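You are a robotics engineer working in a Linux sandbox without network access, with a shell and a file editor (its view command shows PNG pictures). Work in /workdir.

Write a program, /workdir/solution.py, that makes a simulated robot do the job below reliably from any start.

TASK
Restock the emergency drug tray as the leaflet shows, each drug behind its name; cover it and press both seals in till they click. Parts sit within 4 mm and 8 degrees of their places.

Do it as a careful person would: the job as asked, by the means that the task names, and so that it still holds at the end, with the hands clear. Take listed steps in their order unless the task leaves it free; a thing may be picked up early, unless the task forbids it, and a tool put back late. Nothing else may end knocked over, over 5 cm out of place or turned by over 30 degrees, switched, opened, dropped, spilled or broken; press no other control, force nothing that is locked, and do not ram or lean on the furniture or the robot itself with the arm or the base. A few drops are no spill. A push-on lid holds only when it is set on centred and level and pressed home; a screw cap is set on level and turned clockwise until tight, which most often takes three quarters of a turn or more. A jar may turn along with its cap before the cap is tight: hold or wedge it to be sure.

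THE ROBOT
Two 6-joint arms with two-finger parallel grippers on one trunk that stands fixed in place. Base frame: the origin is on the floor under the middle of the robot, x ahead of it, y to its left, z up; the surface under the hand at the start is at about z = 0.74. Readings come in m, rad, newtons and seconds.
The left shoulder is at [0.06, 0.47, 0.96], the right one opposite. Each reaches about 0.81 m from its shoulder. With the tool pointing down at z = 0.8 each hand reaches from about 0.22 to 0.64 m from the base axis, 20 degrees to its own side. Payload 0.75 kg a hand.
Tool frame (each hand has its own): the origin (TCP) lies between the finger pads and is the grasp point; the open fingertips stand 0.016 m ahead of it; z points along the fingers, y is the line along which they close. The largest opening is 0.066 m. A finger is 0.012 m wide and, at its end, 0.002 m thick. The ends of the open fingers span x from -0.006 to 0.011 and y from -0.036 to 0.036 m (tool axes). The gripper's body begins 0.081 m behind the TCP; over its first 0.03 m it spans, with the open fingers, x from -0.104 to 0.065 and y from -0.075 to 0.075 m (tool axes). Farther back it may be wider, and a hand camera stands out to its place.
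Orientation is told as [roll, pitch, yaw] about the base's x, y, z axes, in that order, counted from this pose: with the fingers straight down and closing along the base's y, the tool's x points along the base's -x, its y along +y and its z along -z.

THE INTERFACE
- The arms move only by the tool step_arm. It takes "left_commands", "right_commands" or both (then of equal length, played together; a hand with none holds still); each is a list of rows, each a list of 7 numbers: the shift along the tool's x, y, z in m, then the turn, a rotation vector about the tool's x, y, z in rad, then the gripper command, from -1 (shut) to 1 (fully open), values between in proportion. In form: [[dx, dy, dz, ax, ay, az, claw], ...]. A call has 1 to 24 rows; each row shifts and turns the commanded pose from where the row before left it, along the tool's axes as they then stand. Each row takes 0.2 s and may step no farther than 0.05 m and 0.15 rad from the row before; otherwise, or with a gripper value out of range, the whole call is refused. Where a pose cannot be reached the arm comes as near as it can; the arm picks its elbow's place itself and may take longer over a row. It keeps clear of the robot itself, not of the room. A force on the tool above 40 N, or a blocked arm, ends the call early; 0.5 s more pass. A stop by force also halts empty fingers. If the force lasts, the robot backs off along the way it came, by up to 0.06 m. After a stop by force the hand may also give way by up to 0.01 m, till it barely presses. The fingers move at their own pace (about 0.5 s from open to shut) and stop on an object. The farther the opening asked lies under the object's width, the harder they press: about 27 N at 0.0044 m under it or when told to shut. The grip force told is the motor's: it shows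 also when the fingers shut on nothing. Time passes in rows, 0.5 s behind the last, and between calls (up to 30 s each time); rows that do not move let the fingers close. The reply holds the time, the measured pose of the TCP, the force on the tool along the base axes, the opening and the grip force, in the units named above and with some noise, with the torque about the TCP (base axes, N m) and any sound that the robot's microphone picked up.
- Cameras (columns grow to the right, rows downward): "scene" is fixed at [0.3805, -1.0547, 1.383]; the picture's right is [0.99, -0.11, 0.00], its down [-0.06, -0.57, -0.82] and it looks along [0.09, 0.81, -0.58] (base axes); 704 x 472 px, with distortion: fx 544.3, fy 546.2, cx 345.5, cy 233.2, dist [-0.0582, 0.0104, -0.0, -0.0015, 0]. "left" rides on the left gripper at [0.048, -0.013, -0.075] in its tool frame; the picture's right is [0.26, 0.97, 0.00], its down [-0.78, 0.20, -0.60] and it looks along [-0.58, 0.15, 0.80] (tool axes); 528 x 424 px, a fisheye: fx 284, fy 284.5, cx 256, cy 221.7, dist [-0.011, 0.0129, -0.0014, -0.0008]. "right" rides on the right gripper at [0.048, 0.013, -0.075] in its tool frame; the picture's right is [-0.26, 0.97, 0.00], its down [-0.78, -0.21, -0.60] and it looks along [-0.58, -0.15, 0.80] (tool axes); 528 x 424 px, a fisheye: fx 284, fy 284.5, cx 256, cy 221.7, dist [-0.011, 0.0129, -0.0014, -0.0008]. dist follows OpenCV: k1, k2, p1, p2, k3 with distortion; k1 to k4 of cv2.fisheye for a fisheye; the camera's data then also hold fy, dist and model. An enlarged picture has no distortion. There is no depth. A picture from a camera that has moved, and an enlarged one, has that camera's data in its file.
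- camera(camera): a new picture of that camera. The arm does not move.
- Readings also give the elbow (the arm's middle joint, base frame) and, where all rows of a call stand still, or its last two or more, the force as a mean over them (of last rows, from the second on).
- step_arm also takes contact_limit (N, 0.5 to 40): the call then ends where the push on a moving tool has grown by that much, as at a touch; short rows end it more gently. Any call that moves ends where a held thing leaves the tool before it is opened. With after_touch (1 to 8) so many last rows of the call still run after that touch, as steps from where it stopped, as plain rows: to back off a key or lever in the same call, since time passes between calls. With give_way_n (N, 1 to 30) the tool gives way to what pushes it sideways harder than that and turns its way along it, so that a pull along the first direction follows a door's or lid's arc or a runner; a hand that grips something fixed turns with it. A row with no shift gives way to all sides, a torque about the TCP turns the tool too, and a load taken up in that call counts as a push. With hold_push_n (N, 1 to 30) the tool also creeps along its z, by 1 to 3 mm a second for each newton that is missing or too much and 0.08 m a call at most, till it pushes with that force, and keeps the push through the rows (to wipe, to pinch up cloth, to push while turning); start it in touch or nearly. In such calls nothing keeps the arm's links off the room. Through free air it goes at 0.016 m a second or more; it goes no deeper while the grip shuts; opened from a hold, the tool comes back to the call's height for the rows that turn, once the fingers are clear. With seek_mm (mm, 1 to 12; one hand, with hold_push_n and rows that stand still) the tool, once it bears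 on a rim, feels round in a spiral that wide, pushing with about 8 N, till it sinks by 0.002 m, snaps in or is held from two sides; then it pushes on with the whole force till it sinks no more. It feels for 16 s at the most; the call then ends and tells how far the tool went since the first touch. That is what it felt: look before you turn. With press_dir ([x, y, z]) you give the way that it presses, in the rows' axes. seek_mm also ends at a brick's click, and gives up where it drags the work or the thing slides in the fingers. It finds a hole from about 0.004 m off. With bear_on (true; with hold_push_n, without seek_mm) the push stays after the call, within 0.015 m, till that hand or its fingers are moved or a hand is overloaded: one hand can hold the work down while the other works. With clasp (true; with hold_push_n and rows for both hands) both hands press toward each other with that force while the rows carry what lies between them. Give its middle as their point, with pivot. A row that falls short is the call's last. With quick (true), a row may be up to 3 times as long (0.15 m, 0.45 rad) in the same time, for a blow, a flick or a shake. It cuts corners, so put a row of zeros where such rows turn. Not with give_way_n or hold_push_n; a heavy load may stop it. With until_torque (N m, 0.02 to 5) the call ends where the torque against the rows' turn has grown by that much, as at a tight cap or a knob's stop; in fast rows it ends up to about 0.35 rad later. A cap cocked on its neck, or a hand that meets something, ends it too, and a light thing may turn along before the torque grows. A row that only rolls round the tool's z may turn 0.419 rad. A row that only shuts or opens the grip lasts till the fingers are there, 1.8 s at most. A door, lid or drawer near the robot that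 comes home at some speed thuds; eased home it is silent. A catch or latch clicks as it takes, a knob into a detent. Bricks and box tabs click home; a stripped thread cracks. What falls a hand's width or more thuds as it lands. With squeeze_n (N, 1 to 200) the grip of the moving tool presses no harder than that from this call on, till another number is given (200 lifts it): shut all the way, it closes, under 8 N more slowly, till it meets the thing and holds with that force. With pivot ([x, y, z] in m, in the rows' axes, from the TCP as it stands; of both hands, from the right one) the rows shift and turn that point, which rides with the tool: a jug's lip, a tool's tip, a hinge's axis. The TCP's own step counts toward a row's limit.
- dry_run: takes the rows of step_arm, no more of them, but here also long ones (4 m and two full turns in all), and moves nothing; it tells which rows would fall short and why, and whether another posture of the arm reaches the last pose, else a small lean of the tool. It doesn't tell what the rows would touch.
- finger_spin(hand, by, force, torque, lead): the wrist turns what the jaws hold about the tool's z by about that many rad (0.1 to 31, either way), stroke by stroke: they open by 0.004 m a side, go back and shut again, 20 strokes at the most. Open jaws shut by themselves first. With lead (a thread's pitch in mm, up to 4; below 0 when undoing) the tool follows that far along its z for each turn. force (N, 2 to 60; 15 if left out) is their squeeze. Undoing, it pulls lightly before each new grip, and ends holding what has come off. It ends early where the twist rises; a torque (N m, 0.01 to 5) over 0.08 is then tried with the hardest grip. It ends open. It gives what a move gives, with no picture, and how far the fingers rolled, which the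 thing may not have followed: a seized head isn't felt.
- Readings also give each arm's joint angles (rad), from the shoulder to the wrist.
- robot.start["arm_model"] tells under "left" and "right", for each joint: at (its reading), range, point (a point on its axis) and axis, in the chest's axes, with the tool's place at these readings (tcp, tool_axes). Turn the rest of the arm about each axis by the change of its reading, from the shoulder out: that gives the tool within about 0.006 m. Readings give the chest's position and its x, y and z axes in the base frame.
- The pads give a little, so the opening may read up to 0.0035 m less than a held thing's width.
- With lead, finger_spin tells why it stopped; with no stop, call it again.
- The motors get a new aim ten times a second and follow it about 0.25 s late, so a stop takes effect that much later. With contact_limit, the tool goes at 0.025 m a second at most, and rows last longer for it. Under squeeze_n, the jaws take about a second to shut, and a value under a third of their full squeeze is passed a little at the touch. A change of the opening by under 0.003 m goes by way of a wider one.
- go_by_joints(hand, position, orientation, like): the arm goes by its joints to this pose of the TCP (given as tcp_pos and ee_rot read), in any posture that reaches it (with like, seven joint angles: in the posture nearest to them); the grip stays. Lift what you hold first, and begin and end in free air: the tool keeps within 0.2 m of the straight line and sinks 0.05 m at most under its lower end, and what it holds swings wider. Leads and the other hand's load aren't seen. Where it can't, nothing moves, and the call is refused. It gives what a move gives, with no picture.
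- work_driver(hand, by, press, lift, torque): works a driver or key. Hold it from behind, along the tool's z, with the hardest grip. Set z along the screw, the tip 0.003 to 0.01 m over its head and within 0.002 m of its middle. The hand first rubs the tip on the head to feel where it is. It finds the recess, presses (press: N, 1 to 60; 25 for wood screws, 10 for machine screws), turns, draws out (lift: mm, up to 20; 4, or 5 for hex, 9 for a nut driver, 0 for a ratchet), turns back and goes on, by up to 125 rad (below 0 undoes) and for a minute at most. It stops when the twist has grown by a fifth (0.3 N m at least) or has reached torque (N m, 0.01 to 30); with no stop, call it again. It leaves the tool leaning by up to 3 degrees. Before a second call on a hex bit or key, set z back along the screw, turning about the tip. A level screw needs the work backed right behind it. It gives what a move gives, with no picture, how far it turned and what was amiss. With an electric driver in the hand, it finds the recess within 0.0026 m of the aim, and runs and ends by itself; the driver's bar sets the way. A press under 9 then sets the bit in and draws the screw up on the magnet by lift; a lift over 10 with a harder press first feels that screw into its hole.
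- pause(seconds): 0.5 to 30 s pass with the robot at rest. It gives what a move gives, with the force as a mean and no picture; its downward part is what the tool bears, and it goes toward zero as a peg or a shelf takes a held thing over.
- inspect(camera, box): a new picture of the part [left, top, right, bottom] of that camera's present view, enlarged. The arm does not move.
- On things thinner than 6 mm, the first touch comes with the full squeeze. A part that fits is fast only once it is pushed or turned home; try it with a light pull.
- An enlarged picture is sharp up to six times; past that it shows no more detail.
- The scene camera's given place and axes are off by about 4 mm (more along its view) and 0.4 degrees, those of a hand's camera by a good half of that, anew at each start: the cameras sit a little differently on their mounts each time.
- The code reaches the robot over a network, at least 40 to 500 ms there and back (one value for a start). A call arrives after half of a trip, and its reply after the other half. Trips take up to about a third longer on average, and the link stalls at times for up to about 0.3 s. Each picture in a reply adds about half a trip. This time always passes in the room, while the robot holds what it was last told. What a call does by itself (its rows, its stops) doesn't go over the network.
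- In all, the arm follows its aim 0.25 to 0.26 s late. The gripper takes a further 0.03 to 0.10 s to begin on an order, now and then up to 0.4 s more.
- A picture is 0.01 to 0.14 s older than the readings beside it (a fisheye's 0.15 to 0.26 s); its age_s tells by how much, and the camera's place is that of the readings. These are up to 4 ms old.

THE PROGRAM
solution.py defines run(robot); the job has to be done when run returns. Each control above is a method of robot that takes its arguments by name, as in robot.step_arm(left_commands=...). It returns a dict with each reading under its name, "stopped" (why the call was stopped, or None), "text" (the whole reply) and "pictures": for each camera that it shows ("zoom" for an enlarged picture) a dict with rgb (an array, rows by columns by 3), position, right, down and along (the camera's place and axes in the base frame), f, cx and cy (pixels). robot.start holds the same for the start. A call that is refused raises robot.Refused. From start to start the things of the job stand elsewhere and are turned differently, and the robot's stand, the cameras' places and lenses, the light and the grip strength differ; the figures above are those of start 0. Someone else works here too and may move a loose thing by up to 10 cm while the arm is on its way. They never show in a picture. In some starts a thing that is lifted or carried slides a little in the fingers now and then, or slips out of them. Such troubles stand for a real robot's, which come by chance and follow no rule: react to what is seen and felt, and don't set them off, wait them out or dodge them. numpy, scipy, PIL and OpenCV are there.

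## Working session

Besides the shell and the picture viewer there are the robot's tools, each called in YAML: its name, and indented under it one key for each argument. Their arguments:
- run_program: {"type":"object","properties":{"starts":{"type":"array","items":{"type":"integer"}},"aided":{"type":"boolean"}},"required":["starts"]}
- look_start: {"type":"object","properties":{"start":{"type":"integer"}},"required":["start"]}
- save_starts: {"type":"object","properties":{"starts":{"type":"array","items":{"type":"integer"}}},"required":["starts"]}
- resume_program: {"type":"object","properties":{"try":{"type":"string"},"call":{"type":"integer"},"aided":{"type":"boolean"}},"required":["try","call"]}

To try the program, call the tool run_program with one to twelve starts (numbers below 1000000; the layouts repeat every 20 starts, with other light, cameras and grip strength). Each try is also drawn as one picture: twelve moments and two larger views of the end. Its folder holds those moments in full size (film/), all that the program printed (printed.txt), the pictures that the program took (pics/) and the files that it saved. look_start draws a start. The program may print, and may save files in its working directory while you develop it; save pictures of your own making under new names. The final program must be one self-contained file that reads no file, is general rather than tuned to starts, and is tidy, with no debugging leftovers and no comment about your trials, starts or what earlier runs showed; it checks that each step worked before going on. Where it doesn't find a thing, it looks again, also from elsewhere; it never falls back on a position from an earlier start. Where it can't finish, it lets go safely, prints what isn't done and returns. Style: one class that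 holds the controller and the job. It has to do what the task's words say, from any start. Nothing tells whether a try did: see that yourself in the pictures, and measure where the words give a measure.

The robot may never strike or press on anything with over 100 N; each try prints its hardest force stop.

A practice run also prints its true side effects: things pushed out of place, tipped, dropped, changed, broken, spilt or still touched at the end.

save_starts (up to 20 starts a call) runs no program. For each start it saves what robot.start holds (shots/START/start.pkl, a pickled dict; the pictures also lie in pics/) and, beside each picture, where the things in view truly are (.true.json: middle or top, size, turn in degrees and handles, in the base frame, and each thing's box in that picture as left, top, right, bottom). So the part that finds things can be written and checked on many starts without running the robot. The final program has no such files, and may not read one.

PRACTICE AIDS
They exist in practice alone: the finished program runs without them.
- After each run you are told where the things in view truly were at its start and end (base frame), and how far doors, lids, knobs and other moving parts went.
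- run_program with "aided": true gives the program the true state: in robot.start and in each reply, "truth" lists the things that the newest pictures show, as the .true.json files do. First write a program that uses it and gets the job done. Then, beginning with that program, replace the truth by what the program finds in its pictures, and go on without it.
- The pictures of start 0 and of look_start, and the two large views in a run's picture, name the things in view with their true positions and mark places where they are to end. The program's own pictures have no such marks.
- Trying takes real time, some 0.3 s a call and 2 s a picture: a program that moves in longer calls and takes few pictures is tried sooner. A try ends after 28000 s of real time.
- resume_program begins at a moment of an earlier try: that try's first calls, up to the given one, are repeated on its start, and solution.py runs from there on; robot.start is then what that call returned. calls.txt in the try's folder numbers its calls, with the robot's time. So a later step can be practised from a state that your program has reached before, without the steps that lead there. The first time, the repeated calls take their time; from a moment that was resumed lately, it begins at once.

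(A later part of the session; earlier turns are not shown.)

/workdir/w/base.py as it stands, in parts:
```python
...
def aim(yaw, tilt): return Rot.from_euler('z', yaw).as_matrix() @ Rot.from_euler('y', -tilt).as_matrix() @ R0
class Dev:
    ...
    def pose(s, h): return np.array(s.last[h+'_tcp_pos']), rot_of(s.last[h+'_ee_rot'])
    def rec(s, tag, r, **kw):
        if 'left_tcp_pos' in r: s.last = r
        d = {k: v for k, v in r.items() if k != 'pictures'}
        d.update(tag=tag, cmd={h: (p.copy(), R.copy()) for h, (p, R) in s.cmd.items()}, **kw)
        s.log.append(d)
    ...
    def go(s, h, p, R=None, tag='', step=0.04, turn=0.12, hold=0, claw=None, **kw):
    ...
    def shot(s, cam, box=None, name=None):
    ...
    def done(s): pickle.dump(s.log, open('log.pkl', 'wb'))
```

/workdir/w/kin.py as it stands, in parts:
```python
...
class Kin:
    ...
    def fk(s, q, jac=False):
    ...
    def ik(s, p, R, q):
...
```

View /workdir/w/a.png

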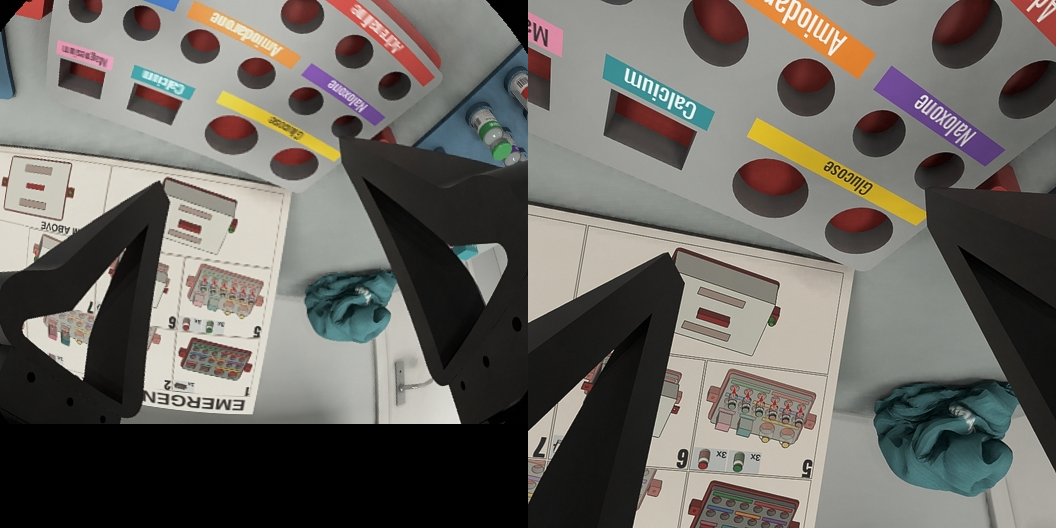

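```bash
cd /workdir; cat w/base.py w/kin.py > solution.py; cat >> solution.py <<'EOF'
def run(robot):
    d = Dev(robot); h='right'
    K = Kin(robot.start['arm_model'][h]); rng=np.random.default_rng(0)
    def qnow(): return np.array(d.last[h+'_joint angles'])[J]
    def seq(qs, tag, **kw):
        rows=[]
        for q in qs:
            p,R=K.fk(q); rows+=d.rows(h,p,R)
        r=robot.step_arm(right_commands=rows); d.rec(tag,r,qs=np.array(qs),**kw)
    try:
        # survey
        d.go('left',[0.36,0.08,0.93],aim(0,0)); d.shot('left',name='l0'); d.shot('left',[130,0,400,270],name='l0z')
        d.go('left',[0.50,0.06,0.90],aim(-0.3,0.1)); d.shot('left',name='l1'); d.shot('left',[110,0,400,290],name='l1z')
        d.go('left',[0.40,0.20,0.88],aim(-0.9,0.3)); d.shot('left',name='l2'); d.shot('left',[130,0,400,270],name='l2z')
        d.go('left',[0.33,0.25,1.0],aim(-0.6,0.0))
        d.go(h,[0.44,-0.26,0.93],aim(0,-0.15)); d.shot(h,name='r0'); d.shot(h,[90,0,430,300],name='r0z')
        d.go(h,[0.46,-0.30,0.88],aim(0,0)); d.shot(h,name='r1'); d.shot(h,[100,0,380,250],name='r1z')
        d.shot('scene',[290,60,450,220],name='g0')
        d.go(h,[0.46,-0.20,0.88],aim(0,0)); d.shot(h,[100,0,380,250],name='r2z')
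        d.go(h,[0.46,-0.30,0.88],aim(1.57,0)); d.shot(h,name='r3'); d.shot(h,[100,0,380,250],name='r3z')
        d.shot('scene',[290,60,450,220],name='g1')
        d.go(h,[0.50,-0.12,0.87],aim(0.7,0.3)); d.shot(h,name='r4'); d.shot(h,[130,20,380,270],name='r4z')
        d.go(h,[0.36,-0.12,0.86],aim(0.9,0.5)); d.shot(h,name='r5'); d.shot(h,[170,0,370,200],name='r5z')
        d.go(h,[0.40,-0.30,1.0],aim(0.3,0))
        d.go(h,[0.38,-0.62,1.0],aim(0,-0.15)); d.shot(h,name='c0'); d.shot(h,[100,0,420,300],name='c0z')
        d.go(h,[0.42,-0.50,1.0],aim(-1.3,0)); d.shot(h,name='c1'); d.shot(h,[90,0,430,300],name='c1z')
        d.go(h,[0.40,-0.30,1.0],aim(0.3,0))
        R=aim(0.5,0.15); p=np.array([0.48,-0.25,0.86])
        d.go(h,p,R)
        D=np.array([6,15,11,3.5,7,8])*1e-3
        q0=K.ik(p,R,qnow())
        for k in range(24):
            qa=q0+rng.uniform(-1,1,6)*0.03
            seq([qa],'move')
            mode=k%4
            if mode==0: amps=[1.5,-1.3,1.1,-0.9,0.7,-0.5,0]
            if mode==1: amps=[1.5,1.5,-1.3,-1.3,1.1,1.1,-0.9,-0.9,0.7,0.7,-0.5,-0.5,0]
            if mode==2: amps=[2,-1.8,1.6,-1.4,1.2,-1.0,0.8,-0.6,0.4,0]
            if mode==3: amps=[1,-1,1,-1,1,-1,0]
            seq([qa+a*D for a in amps],f'dither{mode}')
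    finally: d.done()
EOF
```

```text
(no output)
```

run_program:
  starts: [0]

```text
start 0: the program ran to its end; ended at 111 s after 86 calls; force stops 0; side effects: none; picture: runs/004_start0/film.png
truly, at the start (base frame, m): emergency drug tray middle [0.503, -0.254, 0.757], turned -98.0 degrees; adrenaline vial middle [0.383, -0.026, 0.772], turned -115.0 degrees; adrenaline vial middle [0.328, 0.028, 0.772], turned -78.0 degrees; adrenaline vial middle [0.438, 0.082, 0.772], turned -91.0 degrees; atropine vial middle [0.383, 0.136, 0.772], turned -104.0 degrees; atropine vial middle [0.438, -0.026, 0.772], turned -67.0 degrees; atropine vial middle [0.328, 0.136, 0.772], turned -80.0 degrees; naloxone vial middle [0.383, 0.082, 0.772], turned -93.0 degrees; naloxone vial middle [0.438, 0.028, 0.772], turned -106.0 degrees; amiodarone vial middle [0.328, -0.026, 0.772], turned -69.0 degrees; amiodarone vial middle [0.438, 0.136, 0.772], turned -82.0 degrees; lidocaine vial middle [0.328, 0.082, 0.772], turned -95.0 degrees; lidocaine vial middle [0.383, 0.028, 0.772], turned -108.0 degrees; glucose vial middle [0.503, 0.127, 0.782], turned -98.0 degrees; calcium carton middle [0.573, 0.125, 0.779], turned -85.0 degrees; glucose vial middle [0.503, 0.052, 0.782], turned -78.0 degrees
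truly, at the end (base frame, m): emergency drug tray middle [0.503, -0.254, 0.757], turned -98.0 degrees; adrenaline vial middle [0.383, -0.026, 0.772], turned -115.0 degrees; adrenaline vial middle [0.328, 0.028, 0.772], turned -78.0 degrees; adrenaline vial middle [0.438, 0.082, 0.772], turned -91.0 degrees; atropine vial middle [0.383, 0.136, 0.772], turned -104.0 degrees; atropine vial middle [0.438, -0.026, 0.772], turned -67.0 degrees; atropine vial middle [0.328, 0.136, 0.772], turned -80.0 degrees; naloxone vial middle [0.383, 0.082, 0.772], turned -93.0 degrees; naloxone vial middle [0.438, 0.028, 0.772], turned -106.0 degrees; amiodarone vial middle [0.328, -0.026, 0.772], turned -69.0 degrees; amiodarone vial middle [0.438, 0.136, 0.772], turned -82.0 degrees; lidocaine vial middle [0.328, 0.082, 0.772], turned -95.0 degrees; lidocaine vial middle [0.383, 0.028, 0.772], turned -108.0 degrees; glucose vial middle [0.503, 0.127, 0.782], turned -98.0 degrees; calcium carton middle [0.573, 0.125, 0.779], turned -85.0 degrees; glucose vial middle [0.503, 0.052, 0.782], turned -78.0 degrees
 mm [-1.  -3.6 -1.7] deg [0.47 0.51 0.25] F [5.9, -4.7, -2.1] op 0.066 0.0 None [] wall 1.74
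shot l2 left None wall 1.73
shot l2z left [130, 0, 400, 270] wall 1.78
 left t 6.5 at [0.3292 0.2495 0.9928] err mm [-0.8 -0.5 -7.2] deg [ 0.03  0.95 -0.11] F [0.0, 0.2, -3.4] op 0.066 0.1 None [] wall 1.10
 right t 8.1 at [ 0.4353 -0.2602  0.9324] err mm [-4.7 -0.2  2.4] deg [-0.11  0.23 -0.1 ] F [-6.9, -4.3, -0.4] op 0.0661 0.0 None [] wall 1.39
shot r0 right None wall 1.85
shot r0z right [90, 0, 430, 300] wall 1.54
 right t 9.3 at [ 0.4602 -0.2996  0.8768] err mm [ 0.2  0.4 -3.2] deg [ 0.29  0.97 -0.35] F [6.5, 2.4, -2.3] op 0.0661 0.0 None [] wall 0.81
shot r1 right None wall 1.69
shot r1z right [100, 0, 380, 250] wall 1.63
shot g0 scene [290, 60, 450, 220] wall 1.25
 right t 10.9 at [ 0.4605 -0.2038  0.8801] err mm [ 0.5 -3.8  0.1] deg [0.4  0.4  0.11] F [-7.0, -5.3, 0.1] op 0.0661 0.0 None [] wall 1.21
shot r2z right [100, 0, 380, 250] wall 1.91
 right t 14.5 at [ 0.4592 -0.2963  0.873 ] err mm [-0.8  3.7 -7. ] deg [-0.11  0.8   0.06] F [6.4, 3.4, -2.4] op 0.0661 0.0 None [] wall 2.72
shot r3 right None wall 1.72
shot r3z right [100, 0, 380, 250] wall 1.47
shot g1 scene [290, 60, 450, 220] wall 1.31
 right t 17.0 at [ 0.4988 -0.1219  0.8695] err mm [-1.2 -1.9 -0.5] deg [0.03 0.55 0.12] F [-6.7, -6.2, 0.7] op 0.0661 0.0 None [] wall 2.11
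shot r4 right None wall 2.04
shot r4z right [130, 20, 380, 270] wall 1.57
 right t 18.6 at [ 0.3631 -0.118   0.8557] err mm [ 3.1  2.  -4.3] deg [-0.58  0.46 -0.06] F [4.3, 5.5, -2.3] op 0.0661 0.1 None [] wall 1.29
shot r5 right None wall 1.95
shot r5z right [170, 0, 370, 200] wall 1.76
 right t 21.1 at [ 0.398  -0.2989  0.9946] err mm [-2.   1.1 -5.4] deg [0.18 0.78 0.4 ] F [-3.5, -1.0, -2.5] op 0.0661 0.0 None [] wall 2.08
 right t 23.4 at [ 0.3766 -0.616   0.9993] err mm [-3.4  4.  -0.7] deg [ 1.42  0.17 -0.33] F [-5.6, 1.8, -1.6] op 0.0661 0.1 None [] wall 2.39
shot c0 right None wall 2.46
shot c0z right [100, 0, 420, 300] wall 2.10
 right t 26.5 at [ 0.4218 -0.4988  0.9952] err mm [ 1.8  1.2 -4.8] deg [0.97 0.57 0.17] F [6.8, -2.0, 0.3] op 0.0661 0.0 None [] wall 2.89
shot c1 right None wall 2.09
shot c1z right [90, 0, 430, 300] wall 1.75
 right t 30.1 at [ 0.3978 -0.304   0.9995] err mm [-2.2 -4.  -0.5] deg [ 0.33  0.28 -0.69] F [-5.9, -3.4, -1.2] op 0.0661 0.0 None [] wall 3.21
 right t 31.7 at [ 0.4786 -0.2509  0.8588] err mm [-1.4 -0.9 -1.2] deg [ 0.    0.59 -0.53] F [-5.0, -4.2, 0.9] op 0.0661 0.0 None [] wall 2.19
```

```bash
cd /workdir; cat > w/an2.py <<'EOF'
import pickle,sys,numpy as np
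sys.path.insert(0,'w')
from kin import *; from base import *
np.set_printoptions(linewidth=200,suppress=True,precision=1,sign=' ',formatter={'float':lambda x:'%5.1f'%x})
L=pickle.load(open(sys.argv[1]+'/log.pkl','rb'))
K=Kin(L[0]['arm_model']['right'])
qp=None
for d in L:
    q=np.array(d['right_joint angles'])[J]
    if 'qs' in d:
        qc=d['qs'][-1]; pr=np.array(d['right_tcp_pos'])
        print(d['tag'].ljust(8),'moved',(q-qp)*1000,'cmd-q',(qc-q)*1000,'perr',(pr-d['cmd']['right'][0])*1000)
    qp=q
EOF
python3 w/an2.py runs/004_start0
```

```text
move     moved [  7.0   2.0 -32.0 -25.0  14.0   8.0] cmd-q [  4.6 -17.0   2.3  -9.5  -0.5  12.4] perr [ -0.9  -0.7  -7.9]
dither0  moved [  2.0  -4.0   0.0  -5.0   5.0   7.0] cmd-q [  2.6 -13.0   2.3  -4.5  -5.5   5.4] perr [ -1.3  -1.0  -5.3]
move     moved [  2.0  14.0  21.0  49.0  -3.0 -50.0] cmd-q [ -1.2   0.6  11.4   1.6  -2.4   0.8] perr [  3.4   1.9   3.9]
dither1  moved [ -4.0   7.0  14.0   9.0  -4.0  -7.0] cmd-q [  2.8  -6.4  -2.6  -7.4   1.6   7.8] perr [ -1.1  -0.6  -3.9]
move     moved [ 11.0 -24.0  -2.0 -42.0  10.0  31.0] cmd-q [  6.9 -24.2  10.6 -11.0  -5.6   9.1] perr [  0.7  -1.8  -8.2]
dither2  moved [  7.0 -18.0   0.0  -7.0   4.0   9.0] cmd-q [ -0.1  -6.2  10.6  -4.0  -9.6   0.1] perr [  0.8   0.7  -0.1]
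move     moved [-34.0  11.0 -28.0  -2.0 -10.0   0.0] cmd-q [  0.4   6.2  -3.5  -5.1 -11.1   6.4] perr [ -3.2  -0.5   1.3]
dither3  moved [ -6.0  12.0 -10.0   2.0 -16.0  -4.0] cmd-q [  6.4  -5.8   6.5  -7.1   4.9  10.4] perr [  3.3  -0.3  -0.4]
move     moved [ 19.0   0.0  58.0  49.0   3.0   2.0] cmd-q [  6.3  -8.2   6.7  -4.7   2.8   8.6] perr [  2.5  -1.0  -1.5]
dither0  moved [  3.0   0.0   5.0   0.0  13.0   4.0] cmd-q [  3.3  -8.2   1.7  -4.7 -10.2   4.6] perr [ -1.2  -1.9  -2.9]
move     moved [  2.0  -2.0 -46.0 -18.0 -13.0 -13.0] cmd-q [  5.7  -5.9  -4.1  -2.2  -6.8  -2.8] perr [ -2.3  -3.6  -4.6]
dither1  moved [  7.0   2.0  -5.0   4.0  -5.0  -7.0] cmd-q [ -1.3  -7.9   0.9  -6.2  -1.8   4.2] perr [ -1.3   0.5  -3.2]
move     moved [ -9.0  17.0  35.0 -16.0   5.0   0.0] cmd-q [ -4.4   5.2  13.9 -12.1  -4.1   4.9] perr [  1.9   5.5   5.5]
dither2  moved [ -7.0   9.0  11.0  -7.0  -1.0   6.0] cmd-q [  2.6  -3.8   2.9  -5.1  -3.1  -1.1] perr [  0.3  -0.3  -0.9]
move     moved [  4.0 -17.0 -23.0  31.0 -21.0   5.0] cmd-q [  5.1 -19.9  -6.7  -4.1  -2.7  12.0] perr [ -3.4  -3.7 -11.7]
dither3  moved [  1.0 -11.0  -7.0   6.0  -2.0   3.0] cmd-q [  4.1  -8.9   0.3 -10.1  -0.7   9.0] perr [ -0.5  -0.4  -4.5]
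move     moved [-22.0  14.0  16.0 -42.0  37.0 -19.0] cmd-q [ -4.5   6.8   8.0  -7.2   1.2  -5.9] perr [  2.4   4.5   5.8]
dither0  moved [ -2.0  10.0   8.0  -2.0   3.0  -5.0] cmd-q [ -2.5  -3.2   0.0  -5.2  -1.8  -0.9] perr [ -1.3   1.4  -1.5]
move     moved [ 14.0 -20.0 -17.0  28.0 -31.0   0.0] cmd-q [ -1.4 -24.2  -3.2   0.3  -9.5  -1.3] perr [ -4.8  -1.5 -12.1]
dither1  moved [  2.0 -16.0 -18.0   5.0  -2.0  -7.0] cmd-q [ -3.4  -8.2  14.8  -4.7  -7.5   5.7] perr [  1.4   3.2  -0.2]
move     moved [  0.0   0.0  -7.0 -10.0   0.0  33.0] cmd-q [  0.7  -5.3   0.3  -7.7  -3.4   9.9] perr [ -1.1  -0.0  -2.7]
dither2  moved [ -2.0   2.0  -5.0   0.0   5.0   5.0] cmd-q [  2.7  -7.3   5.3  -7.7  -8.4   4.9] perr [ -0.8  -0.2  -2.6]
move     moved [ -9.0  29.0  19.0 -25.0   5.0   4.0] cmd-q [ -0.6   8.3   2.7 -11.2   6.4  16.2] perr [  1.4   3.1   5.0]
dither3  moved [ -1.0  11.0  -1.0  -7.0  11.0  10.0] cmd-q [  0.4  -2.7   3.7  -4.2  -4.6   6.2] perr [  0.4   0.5  -0.4]
move     moved [ 10.0   0.0   0.0  14.0   2.0   5.0] cmd-q [  4.8  -1.9  11.8   1.0  -7.1   5.3] perr [  3.3  -0.8   2.4]
dither0  moved [  5.0   8.0   0.0   7.0   3.0   6.0] cmd-q [ -0.2  -9.9  11.8  -6.0 -10.1  -0.7] perr [  0.3   1.7  -1.4]
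move     moved [ 25.0 -19.0  10.0   4.0  -3.0 -16.0] cmd-q [  5.3 -20.6  17.3  -5.7 -12.6   2.8] perr [  1.7  -1.0  -5.4]
dither1  moved [  8.0 -14.0  16.0  -2.0 -14.0   2.0] cmd-q [ -2.7  -6.6   1.3  -3.7   1.4   0.8] perr [ -0.6   1.5  -2.5]
move     moved [-28.0   4.0   0.0  21.0 -21.0  -2.0] cmd-q [ -6.7   5.9  -1.5   1.4  -2.4  -0.6] perr [ -1.7   2.8   2.3]
dither2  moved [-10.0  19.0   2.0   7.0  -4.0  -9.0] cmd-q [  3.3 -13.1  -3.5  -5.6   1.6   8.4] perr [ -1.8  -1.5  -6.6]
move     moved [ 28.0  -2.0 -34.0   0.0  51.0  11.0] cmd-q [  6.1   2.9 -11.3  -9.7   2.5  11.0] perr [ -2.3  -2.8  -2.0]
dither3  moved [  3.0   4.0  -8.0  -5.0   5.0   5.0] cmd-q [  3.1  -1.1  -3.3  -4.7  -2.5   6.0] perr [ -1.2  -0.9  -1.1]
move     moved [-45.0   1.0  42.0   0.0 -26.0 -42.0] cmd-q [  1.3  -1.8   7.2  -7.2  -6.5   4.6] perr [  1.3   0.7   1.3]
dither0  moved [  0.0   0.0   7.0  -2.0  -7.0   2.0] cmd-q [  1.3  -1.8   0.2  -5.2   0.5   2.6] perr [ -0.1   0.6  -0.9]
move     moved [ 33.0   0.0 -25.0 -14.0   0.0  31.0] cmd-q [  7.5  -4.8 -12.2  -8.2  -1.8  13.5] perr [ -3.3  -4.5  -5.7]
dither1  moved [  5.0   0.0 -14.0  -5.0  -4.0   7.0] cmd-q [  2.5  -4.8   1.8  -3.2   2.2   6.5] perr [  0.5  -0.3  -2.0]
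move     moved [-41.0   2.0  12.0 -28.0  18.0 -42.0] cmd-q [ -2.2 -18.3  10.7  -5.8   0.8  -6.4] perr [  0.8   2.6  -5.3]
dither2  moved [ -4.0 -12.0  11.0   3.0   2.0 -10.0] cmd-q [  1.8  -6.3  -0.3  -8.8  -1.2   3.6] perr [ -1.3   0.2  -3.3]
move     moved [ 45.0   0.0  14.0   0.0   1.0   2.0] cmd-q [ -0.1 -19.4   4.6  -6.6   5.1   4.6] perr [ -0.0   1.5  -7.0]
dither3  moved [  0.0  -9.0   0.0  -3.0   9.0   1.0] cmd-q [ -0.1 -10.4   4.6  -3.6  -3.9   3.6] perr [ -0.7   0.7  -3.6]
move     moved [-21.0   0.0   0.0  26.0 -35.0   4.0] cmd-q [ -3.9 -15.4   6.8   0.2  -3.8  10.1] perr [ -0.6   1.3  -5.2]
dither0  moved [ -5.0  -3.0   9.0   2.0  -7.0   7.0] cmd-q [  1.1 -12.4  -2.2  -1.8   3.2   3.1] perr [ -1.0  -0.4  -5.7]
move     moved [ 32.0  -4.0 -46.0  -7.0  25.0  17.0] cmd-q [  1.7 -20.6  -6.7 -11.2  -2.2   4.9] perr [ -4.7  -1.3 -11.8]
dither1  moved [  1.0 -12.0 -10.0  -4.0   1.0   0.0] cmd-q [  0.7  -8.6   3.3  -7.2  -3.2   4.9] perr [ -0.5   0.7  -2.8]
move     moved [  0.0   9.0   1.0   4.0  11.0   0.0] cmd-q [ -4.0   2.4  12.1  -3.7  -0.3   9.2] perr [  2.7   4.2   5.2]
dither2  moved [ -7.0   9.0  16.0   1.0   0.0   2.0] cmd-q [  3.0  -6.6  -3.9  -4.7  -0.3   7.2] perr [ -1.6  -1.0  -4.2]
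move     moved [  7.0   0.0  11.0   6.0   2.0 -14.0] cmd-q [  5.0 -18.0   1.0   0.1  -0.4  -7.7] perr [ -0.1  -2.1  -7.8]
dither3  moved [  4.0  -6.0  -4.0   5.0   1.0 -12.0] cmd-q [  1.0 -12.0   5.0  -4.9  -1.4   4.3] perr [  0.1  -0.0  -4.3]
```

```bash
cd /workdir; cat > w/mont.py <<'EOF'
import cv2,numpy as np,sys
def mont(files,out,cols=3,rot=False,size=528):
    ims=[]
    for f in files:
        a=cv2.imread(f) if isinstance(f,str) else f
        if rot: a=cv2.rotate(a,cv2.ROTATE_180)
        s=size/max(a.shape[:2]); a=cv2.resize(a,None,fx=s,fy=s,interpolation=cv2.INTER_AREA) if abs(s-1)>1e-3 else a
        ims.append(cv2.copyMakeBorder(a,0,size-a.shape[0],0,size-a.shape[1],0))
    while len(ims)%cols: ims.append(np.zeros_like(ims[0]))
    cv2.imwrite(out,np.vstack([np.hstack(ims[i:i+cols]) for i in range(0,len(ims),cols)]))
if __name__=='__main__':
    d=sys.argv[1]; mont([d+'/'+n+'.png' for n in sys.argv[3:]],sys.argv[2])
EOF
python3 w/mont.py runs/004_start0 w/a.png l0z l1z l2z r4 r4z r5z; python3 w/mont.py runs/004_start0 w/b.png r0z r1z r3z c0z c1z g1
```

```text
(no output)
```

View /workdir/w/a.png

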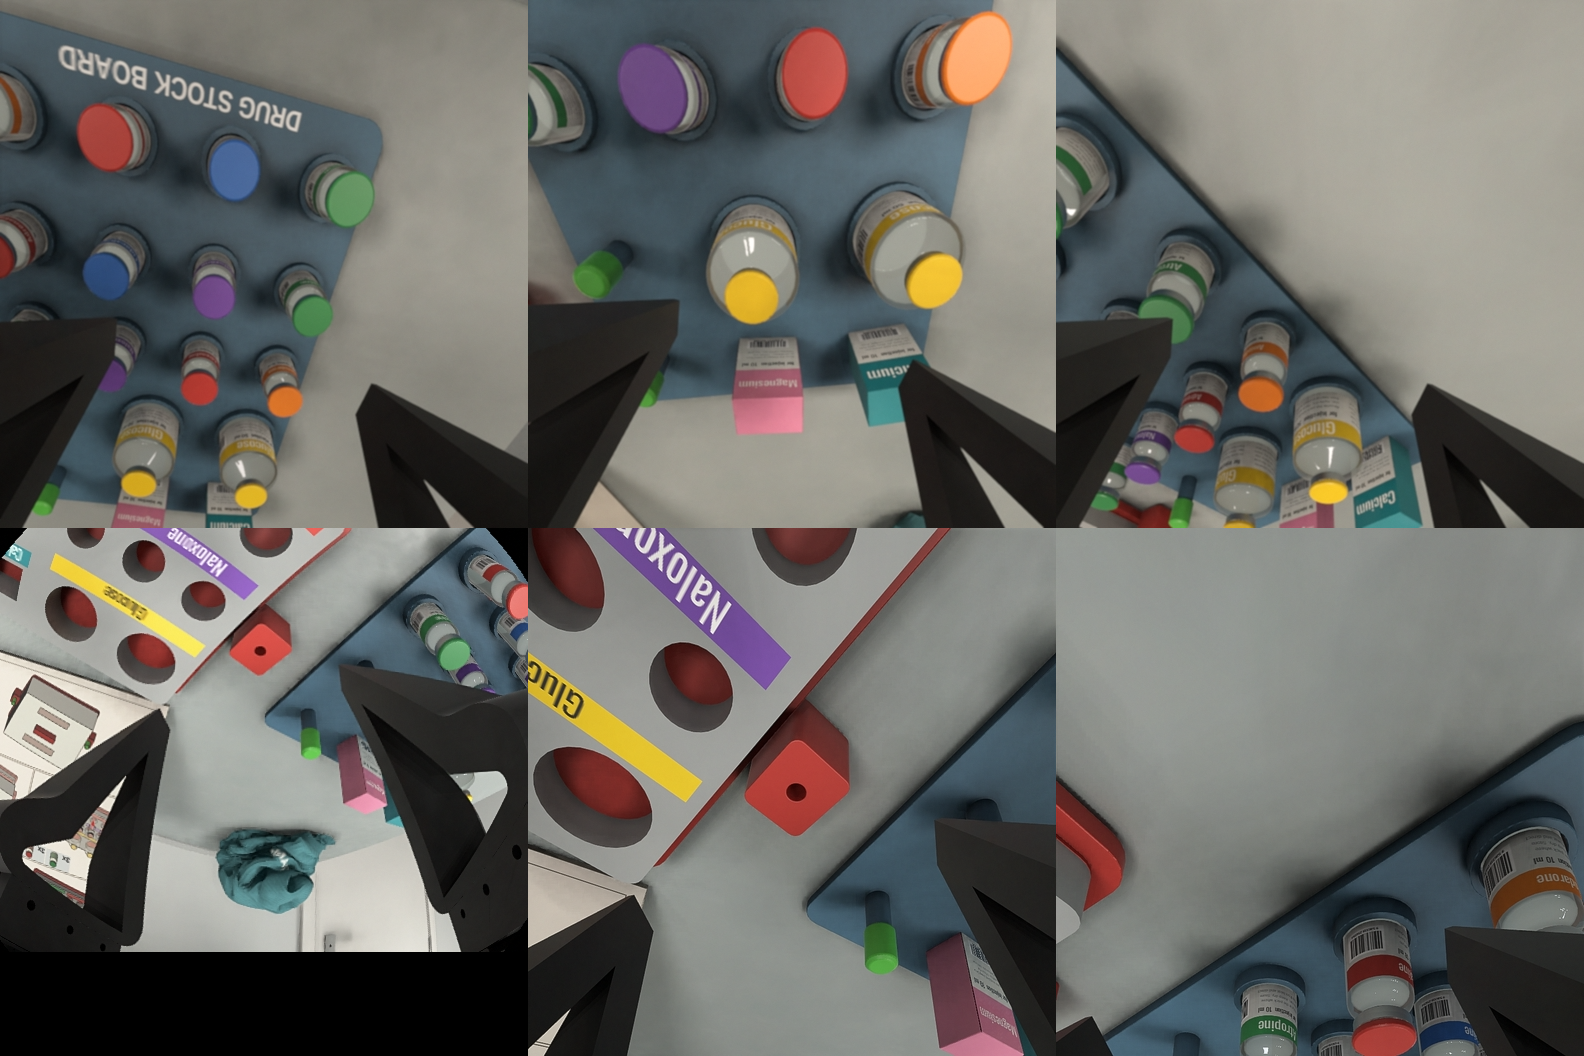

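View /workdir/w/b.png

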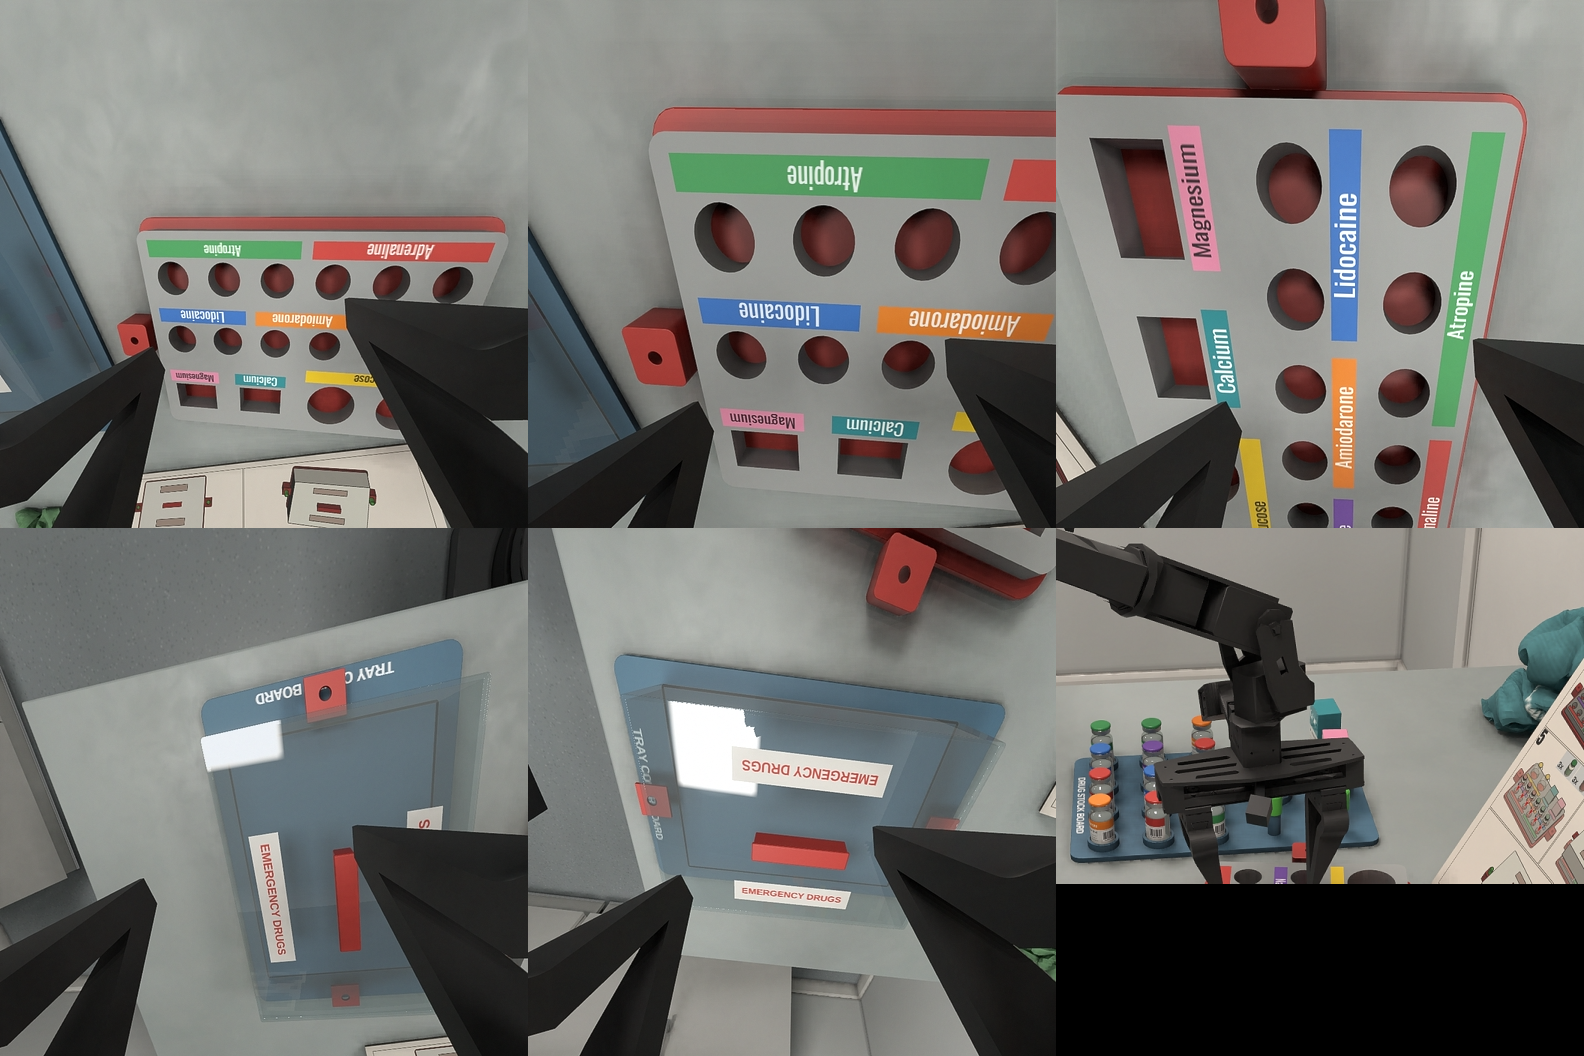

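```bash
cd /workdir; cat > w/rect.py <<'EOF'
import cv2,numpy as np,json,pickle
from scipy.spatial.transform import Rotation as Rot
def load(f):
    if f.endswith('.pkl'): return pickle.load(open(f,'rb'))
    p=json.load(open(f[:-4]+'.json')); p['rgb']=cv2.imread(f)[...,::-1].copy(); return p
def proj(p,X):
    C=(X-np.array(p['position']))@np.array([p['right'],p['down'],p['along']]).T
    x=C[...,:2]/C[...,2:]; r=np.linalg.norm(x,axis=-1,keepdims=True)+1e-12
    m=p.get('model')
    if m=='fisheye':
        t=np.arctan(r);k=p['dist']; x=x/r*t*(1+k[0]*t**2+k[1]*t**4+k[2]*t**6+k[3]*t**8)
    elif m=='radial':
        k=p['dist']; x=x*(1+k[0]*r**2+k[1]*r**4)
    return x*[p['f'],p.get('fy',p['f'])]+[p['cx'],p['cy']]
def rect(p,o,ex,ey,w,h,s):
    u,v=np.meshgrid(np.arange(-w/2,w/2,s),np.arange(-h/2,h/2,s))
    X=np.array(o)+u[...,None]*np.array(ex)+v[...,None]*np.array(ey)
    m=proj(p,X).astype(np.float32)
    im=cv2.remap(np.ascontiguousarray(p['rgb'][...,::-1]),m[...,0],m[...,1],cv2.INTER_LINEAR)
    return im
def grid(im,w,h,s,step=0.02):
    for u in np.arange(-round(w/2/step)*step,w/2,step):
        x=int(round((u+w/2)/s)); cv2.line(im,(x,0),(x,8),(0,255,255),1); cv2.putText(im,'%d'%round(u*1000),(x+2,20),0,0.35,(0,255,255))
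        for v in np.arange(-round(h/2/step)*step,h/2,step):
            y=int(round((v+h/2)/s)); cv2.circle(im,(x,y),1,(0,255,255),-1)
    for v in np.arange(-round(h/2/step)*step,h/2,step):
        y=int(round((v+h/2)/s)); cv2.putText(im,'%d'%round(-v*1000),(2,y),0,0.35,(0,255,255))
    return im
EOF
python3 -c "
import sys; sys.path.insert(0,'w')
from rect import *
p=load('runs/002_start0/pics/009_zoom.png')
a=np.radians(-98); ex=[np.cos(a),np.sin(a),0]; ey=[np.sin(a),-np.cos(a),0]
im=rect(p,[0.503,-0.254,0.774],ex,ey,0.36,0.22,0.00025)
cv2.imwrite('w/a.png',grid(im,0.36,0.22,0.00025))
"
```

```text
(no output)
```

View /workdir/w/a.png

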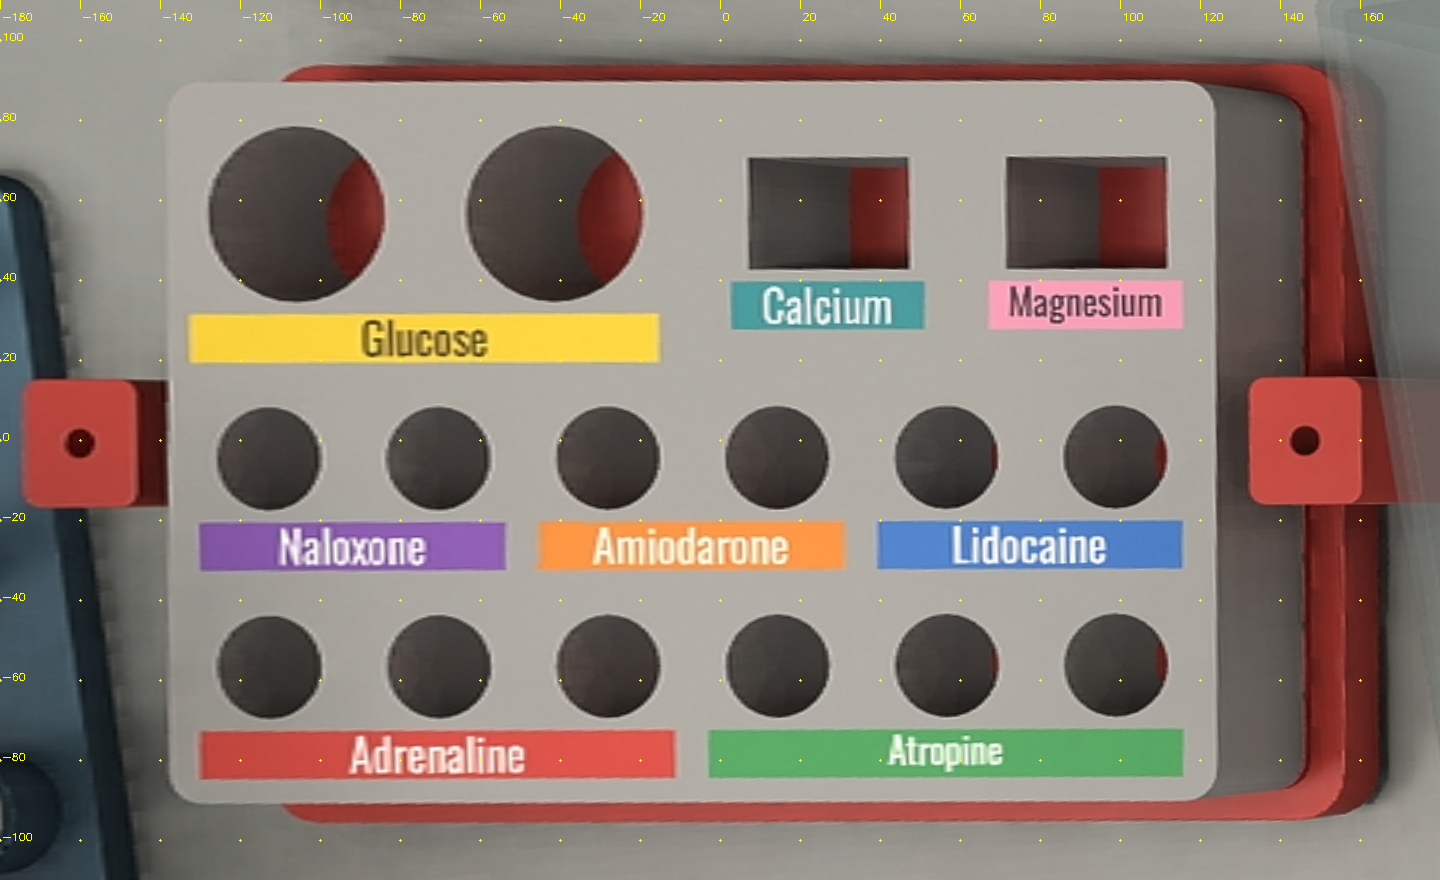

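```bash
cd /workdir
cat > w/vis.py <<'EOF'
import numpy as np, cv2
from scipy.spatial.transform import Rotation as Rot

def frame(R=None, p=(0,0,0)):
    T=np.eye(4); T[:3,3]=p
    if R is not None: T[:3,:3]=R
    return T
def inv(T): return frame(T[:3,:3].T, -T[:3,:3].T@T[:3,3])
def move(T,X): return np.asarray(X)@T[:3,:3].T+T[:3,3]
def twist(x): return frame(Rot.from_rotvec(x[3:]).as_matrix(), x[:3])
def untwist(T): return np.r_[T[:3,3], Rot.from_matrix(T[:3,:3]).as_rotvec()]
def yawed(a,p=(0,0,0)): return frame(Rot.from_euler('z',a).as_matrix(),p)

class View:
    def __init__(s,p):
        s.rgb=np.asarray(p['rgb']); s.img=cv2.GaussianBlur(s.rgb.astype(np.float32),(0,0),0.7)
        s.f=np.array([p['f'],p.get('fy',p['f'])]); s.c=np.array([p['cx'],p['cy']])
        s.model=p.get('model'); s.dist=p.get('dist')
        s.pose=frame(Rot.from_matrix(np.array([p['right'],p['down'],p['along']]).T).as_matrix(),p['position'])
    def project(s,C):
        C=np.asarray(C,float)
        if s.model=='fisheye':
            r=np.linalg.norm(C[...,:2],axis=-1,keepdims=True)+1e-12; t=np.arctan2(r,C[...,2:]); k=s.dist
            x=C[...,:2]/r*t*(1+k[0]*t**2+k[1]*t**4+k[2]*t**6+k[3]*t**8)
        else:
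            x=C[...,:2]/np.maximum(C[...,2:],1e-3)
            if s.model=='radial':
                r2=np.minimum((x**2).sum(-1,keepdims=True),2); k=s.dist; a,b=x[...,:1],x[...,1:]
                x=x*(1+k[0]*r2+k[1]*r2**2)+np.concatenate([2*k[2]*a*b+k[3]*(r2+2*a*a),k[2]*(r2+2*b*b)+2*k[3]*a*b],-1)
        return x*s.f+s.c
    def rays(s,uv):
        x=(np.asarray(uv,float)-s.c)/s.f
        if s.model=='fisheye':
            r=np.linalg.norm(x,axis=-1,keepdims=True)+1e-12; t=r.copy(); k=s.dist
            for _ in range(5): t=r/(1+k[0]*t**2+k[1]*t**4+k[2]*t**6+k[3]*t**8)
            return np.concatenate([x/r*np.sin(t),np.cos(t)],-1)
        if s.model=='radial':
            y=x.copy()
            for _ in range(5): y+=x-(s.project(np.concatenate([y,np.ones_like(y[...,:1])],-1))-s.c)/s.f
            x=y
        d=np.concatenate([x,np.ones_like(x[...,:1])],-1)
        return d/np.linalg.norm(d,axis=-1,keepdims=True)
    def sample(s,uv,img=None):
        m=np.asarray(uv,np.float32); sh=m.shape[:-1]; m=m.reshape(len(m),-1,2)
        o=cv2.remap(s.img if img is None else img,m,None,cv2.INTER_LINEAR,borderMode=cv2.BORDER_REPLICATE)
        return o.reshape(sh+o.shape[2:])
    def inside(s,uv,m=3):
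        h,w=s.rgb.shape[:2]
        return (uv[...,0]>m)&(uv[...,0]<w-1-m)&(uv[...,1]>m)&(uv[...,1]<h-1-m)

def circle(c,r,step=0.002):
    a=np.linspace(0,2*np.pi,max(12,int(2*np.pi*r/step)),endpoint=False); n=np.c_[np.cos(a),np.sin(a),0*a]
    return np.asarray(c)+r*n,n
def rectangle(c,w,h,step=0.002,trim=0.001):
    P=[];N=[]
    for n,half,other in (((1,0),w/2,h/2),((-1,0),w/2,h/2),((0,1),h/2,w/2),((0,-1),h/2,w/2)):
        t=np.linspace(trim-other,other-trim,max(3,int(2*other/step)))[:,None]; n=np.array([*n,0.])
        P.append(np.asarray(c)+n*half+t*[-n[1],n[0],0]); N.append(n+0*t)
    return np.vstack(P),np.vstack(N)
COL=dict(adrenaline=(225,80,72),atropine=(88,168,98),naloxone=(142,92,175),amiodarone=(255,142,58),lidocaine=(78,125,198),glucose=(255,215,58),calcium=(72,155,152),magnesium=(252,155,188))
FOAM=np.array([175,171,165.])
LABELS=dict(glucose=(-66,26,116),calcium=(34,34,48),magnesium=(98,34,48),naloxone=(-84,-26,76),amiodarone=(0,-26,76),lidocaine=(84,-26,76),adrenaline=(-63,-78,118),atropine=(63,-78,118))
def tray_edges():
    S=[]
    for k,(u,v,w) in LABELS.items(): S.append((k,*rectangle([u/1e3,v/1e3,0],w/1e3,0.012),np.array(COL[k])-FOAM))
    dark=np.array([80,70,68.])-FOAM
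    for v in (-4,-56):
        for u in range(-105,106,42): S.append((f'p{u},{v}',*circle([u/1e3,v/1e3,0],0.013),dark))
    for u in (-98,-34): S.append((f'g{u}',*circle([u/1e3,0.057,0],0.022),dark))
    for u in (34,98): S.append((f'c{u}',*rectangle([u/1e3,0.057,0],0.04,0.028),dark))
    for u in (-152,152): S.append((f'h{u}',*circle([u/1e3,0,0],0.0036,0.001),np.array([-130,-50,-50.])))
    return S
def pack(S):
    return np.vstack([s[1] for s in S]),np.vstack([s[2] for s in S]),np.vstack([np.tile(s[3],(len(s[1]),1)) for s in S]),np.concatenate([[i]*len(s[1]) for i,s in enumerate(S)])
def search(v,uv,n,col,R):
    s=np.arange(-R-2,R+3.); t=n[:,::-1]*[1,-1]
    prof=sum(v.sample(uv[:,None]+s[None,:,None]*n[:,None]+k*t[:,None]) for k in (-1,0,1))/3
    g=prof[:,:-2]-prof[:,2:]; u=col/np.linalg.norm(col,axis=1,keepdims=True)
    sc=np.einsum('nsk,nk->ns',g,u); cos=sc/(np.linalg.norm(g,axis=2)+3)
    dark=np.minimum(prof[:,:-2].max(2),prof[:,2:].max(2))
    peak=(sc[:,1:-1]>=sc[:,:-2])&(sc[:,1:-1]>sc[:,2:])&(cos[:,1:-1]>0.7)
    w=np.where(peak,np.minimum(sc[:,1:-1],60)*(1-0.5*(s[2:-2]/R)**2),0); i=w.argmax(1); r=np.arange(len(uv))
    a,b,c=sc[r,i],sc[r,i+1],sc[r,i+2]
    off=s[i+2]+np.clip(0.5*(a-c)/np.minimum(a-2*b+c,-1e-6),-1,1)
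    return off,(w[r,i]>10)
def fit(v,T,E,ranges=(12,8,5,3,3),prior=None):
    X,N,col,ids=E; T0=T.copy()
    for R in ranges:
        C=move(T,X); uv=v.project(C); tang=v.project(move(T,X+1e-4*np.cross([0,0,1],N)))-uv
        n=tang[:,::-1]*[1,-1]; n/=np.linalg.norm(n,axis=1,keepdims=True)+1e-12
        n*=np.sign(((v.project(move(T,X+1e-4*N))-uv)*n).sum(1))[:,None]
        vis=v.inside(uv)&(C[:,2]>0.01)
        off,ok=search(v,uv,n,col,R); ok&=vis; tgt=uv+off[:,None]*n
        for it in range(6):
            res=lambda T:((v.project(move(T,X[ok]))-tgt[ok])*n[ok]).sum(1)
            r=res(T); Jm=np.array([(res(T@twist(e*1e-5))-r)/1e-5 for e in np.eye(6)]).T
            sc=max(0.4,R*0.5*0.7**it); w=1/(1+(r/sc)**2)**2
            H=Jm.T@(w[:,None]*Jm)+np.eye(6)*100
            T=T@twist(-np.linalg.solve(H,Jm.T@(w*r)))
    r=np.full(len(X),np.nan); r[ok]=res(T)
    return T,dict(r=r,tgt=tgt,ok=ok,vis=vis,n=n)
def draw(v,T,E,info=None):
    im=v.rgb[...,::-1].copy()
    for i,p in enumerate(v.project(move(T,E[0]))):
        if abs(p).max()<2000: cv2.circle(im,(int(p[0]*16),int(p[1]*16)),10,(0,255,0) if info is not None and abs(info['r'][i])<1 else (255,0,255),-1,cv2.LINE_AA,4)
    return im
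EOF
cat > w/an3.py <<'EOF'
import sys; sys.path.insert(0,'w')
from vis import *; from rect import load; from mont import mont
np.set_printoptions(linewidth=200,suppress=True,precision=2)
S=tray_edges(); E=pack(S); W=yawed(np.radians(-98),[0.503,-0.254,0.774]); ims=[]; fits=[]
for n in ['r0','r0z','r1','r1z','r2z','r3','r3z','r4','r4z']:
    v=View(load(f'runs/004_start0/{n}.pkl')); best=None
    for dx in (-0.01,0,0.01):
      for dy in (-0.01,0,0.01):
        T,i=fit(v,inv(v.pose)@frame(p=[dx,dy,0])@W,E,(20,15,12,8,5,3,3)); k=(abs(i['r'])<1).sum()
        if best is None or k>best[0]: best=(k,T,i)
    k,T,i=best; true=W@inv(T); fits.append((v,T,i))
    print(n,k,i['vis'].sum(),'rms %.2f'%np.sqrt(np.mean(i['r'][abs(i['r'])<1]**2)),'dpos',(true-v.pose)[:3,3]*1000,'drot',np.degrees(Rot.from_matrix(true[:3,:3]@v.pose[:3,:3].T).as_rotvec()))
    ims.append(draw(v,T,E,i))
mont(ims[1:7],'w/a.png')
for k,s in enumerate(S):
    A=[];b=[]
    for v,T,i in fits:
        if v.model: continue
        m=(E[3]==k)&(abs(i['r'])<2.5)
        if m.sum()<5: continue
        d=v.rays(i['tgt'][m])@T[:3,:3]; o=inv(T)[:3,3]; P=o-d*(o[2]/d[:,2:])
        N=E[1][m]; A.append(np.c_[N[:,:2],N[:,:2]**2]); b.append(((P-E[0][m])*N).sum(1))
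    if A:
        A=np.vstack(A);b=np.concatenate(b); x=np.linalg.lstsq(A,b,rcond=None)[0]; g=abs(A@x-b)<3e-4; x=np.linalg.lstsq(A[g],b[g],rcond=None)[0]; print(s[0],len(b),x*1000)
EOF
python3 w/an3.py
```

```text
r0 1229 1566 rms 0.29 dpos [-2.25  4.97 -5.19] drot [-6.72 -3.38  6.74]
r0z 1237 1566 rms 0.23 dpos [-1.24  3.95 -6.65] drot [-6.71 -3.2   6.74]
r1 1139 1566 rms 0.28 dpos [-1.07  6.34 -1.73] drot [-6.83 -2.09  7.93]
r1z 923 1036 rms 0.27 dpos [-0.54  3.23 -4.74] drot [-6.69 -2.42  8.02]
r2z 1287 1449 rms 0.28 dpos [-1.81  0.98 -6.54] drot [-6.55 -3.75  7.39]
r3 1454 1544 rms 0.30 dpos [4.35 9.55 3.19] drot [-6.41 -2.23  7.77]
r3z 1102 1162 rms 0.28 dpos [4.77 9.32 3.05] drot [-6.5  -2.23  8.02]
r4 533 539 rms 0.28 dpos [-1.43  3.9  -4.64] drot [-7.01 -4.53  7.79]
r4z 273 286 rms 0.32 dpos [-1.22  6.87 -4.91] drot [-6.8  -4.58  7.31]
glucose 320 [-0.05  0.02  0.01  0.03]
calcium 211 [ 0.04 -0.   -0.01  0.06]
magnesium 217 [0.16 0.03 0.07 0.07]
naloxone 148 [-0.05  0.01 -0.05 -0.  ]
amiodarone 343 [ 0.01 -0.01 -0.06  0.05]
lidocaine 344 [ 0.09  0.01 -0.07  0.02]
adrenaline 331 [-0.07 -0.03 -0.04  0.01]
atropine 476 [ 0.04 -0.01 -0.07 -0.01]
p-105,-4 54 [-0.07 -0.17 -0.14 -0.16]
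p-63,-4 92 [-0.04 -0.16 -0.12 -0.17]
p-21,-4 120 [ 0.01 -0.13 -0.19 -0.2 ]
p21,-4 160 [ 0.02 -0.12 -0.17 -0.19]
p63,-4 160 [ 0.02 -0.13 -0.18 -0.19]
p105,-4 160 [ 0.04 -0.12 -0.18 -0.19]
p-105,-56 95 [-0.06 -0.16 -0.15 -0.22]
p-63,-56 93 [-0.02 -0.15 -0.14 -0.19]
p-21,-56 147 [ 0.03 -0.14 -0.19 -0.2 ]
p21,-56 160 [ 0.01 -0.13 -0.18 -0.2 ]
p63,-56 160 [-0.01 -0.13 -0.18 -0.2 ]
p105,-56 139 [ 0.   -0.13 -0.14 -0.21]
g-98 166 [-0.04 -0.04 -0.1  -0.05]
g-34 193 [-0.02 -0.02 -0.11 -0.09]
c34 249 [ 0.02 -0.02 -0.03 -0.03]
c98 229 [ 0.07 -0.03 -0.02 -0.01]
h-152 22 [ 0.02 -0.24  0.05  0.05]
h152 57 [-0.02 -0.2  -0.05 -0.02]
```

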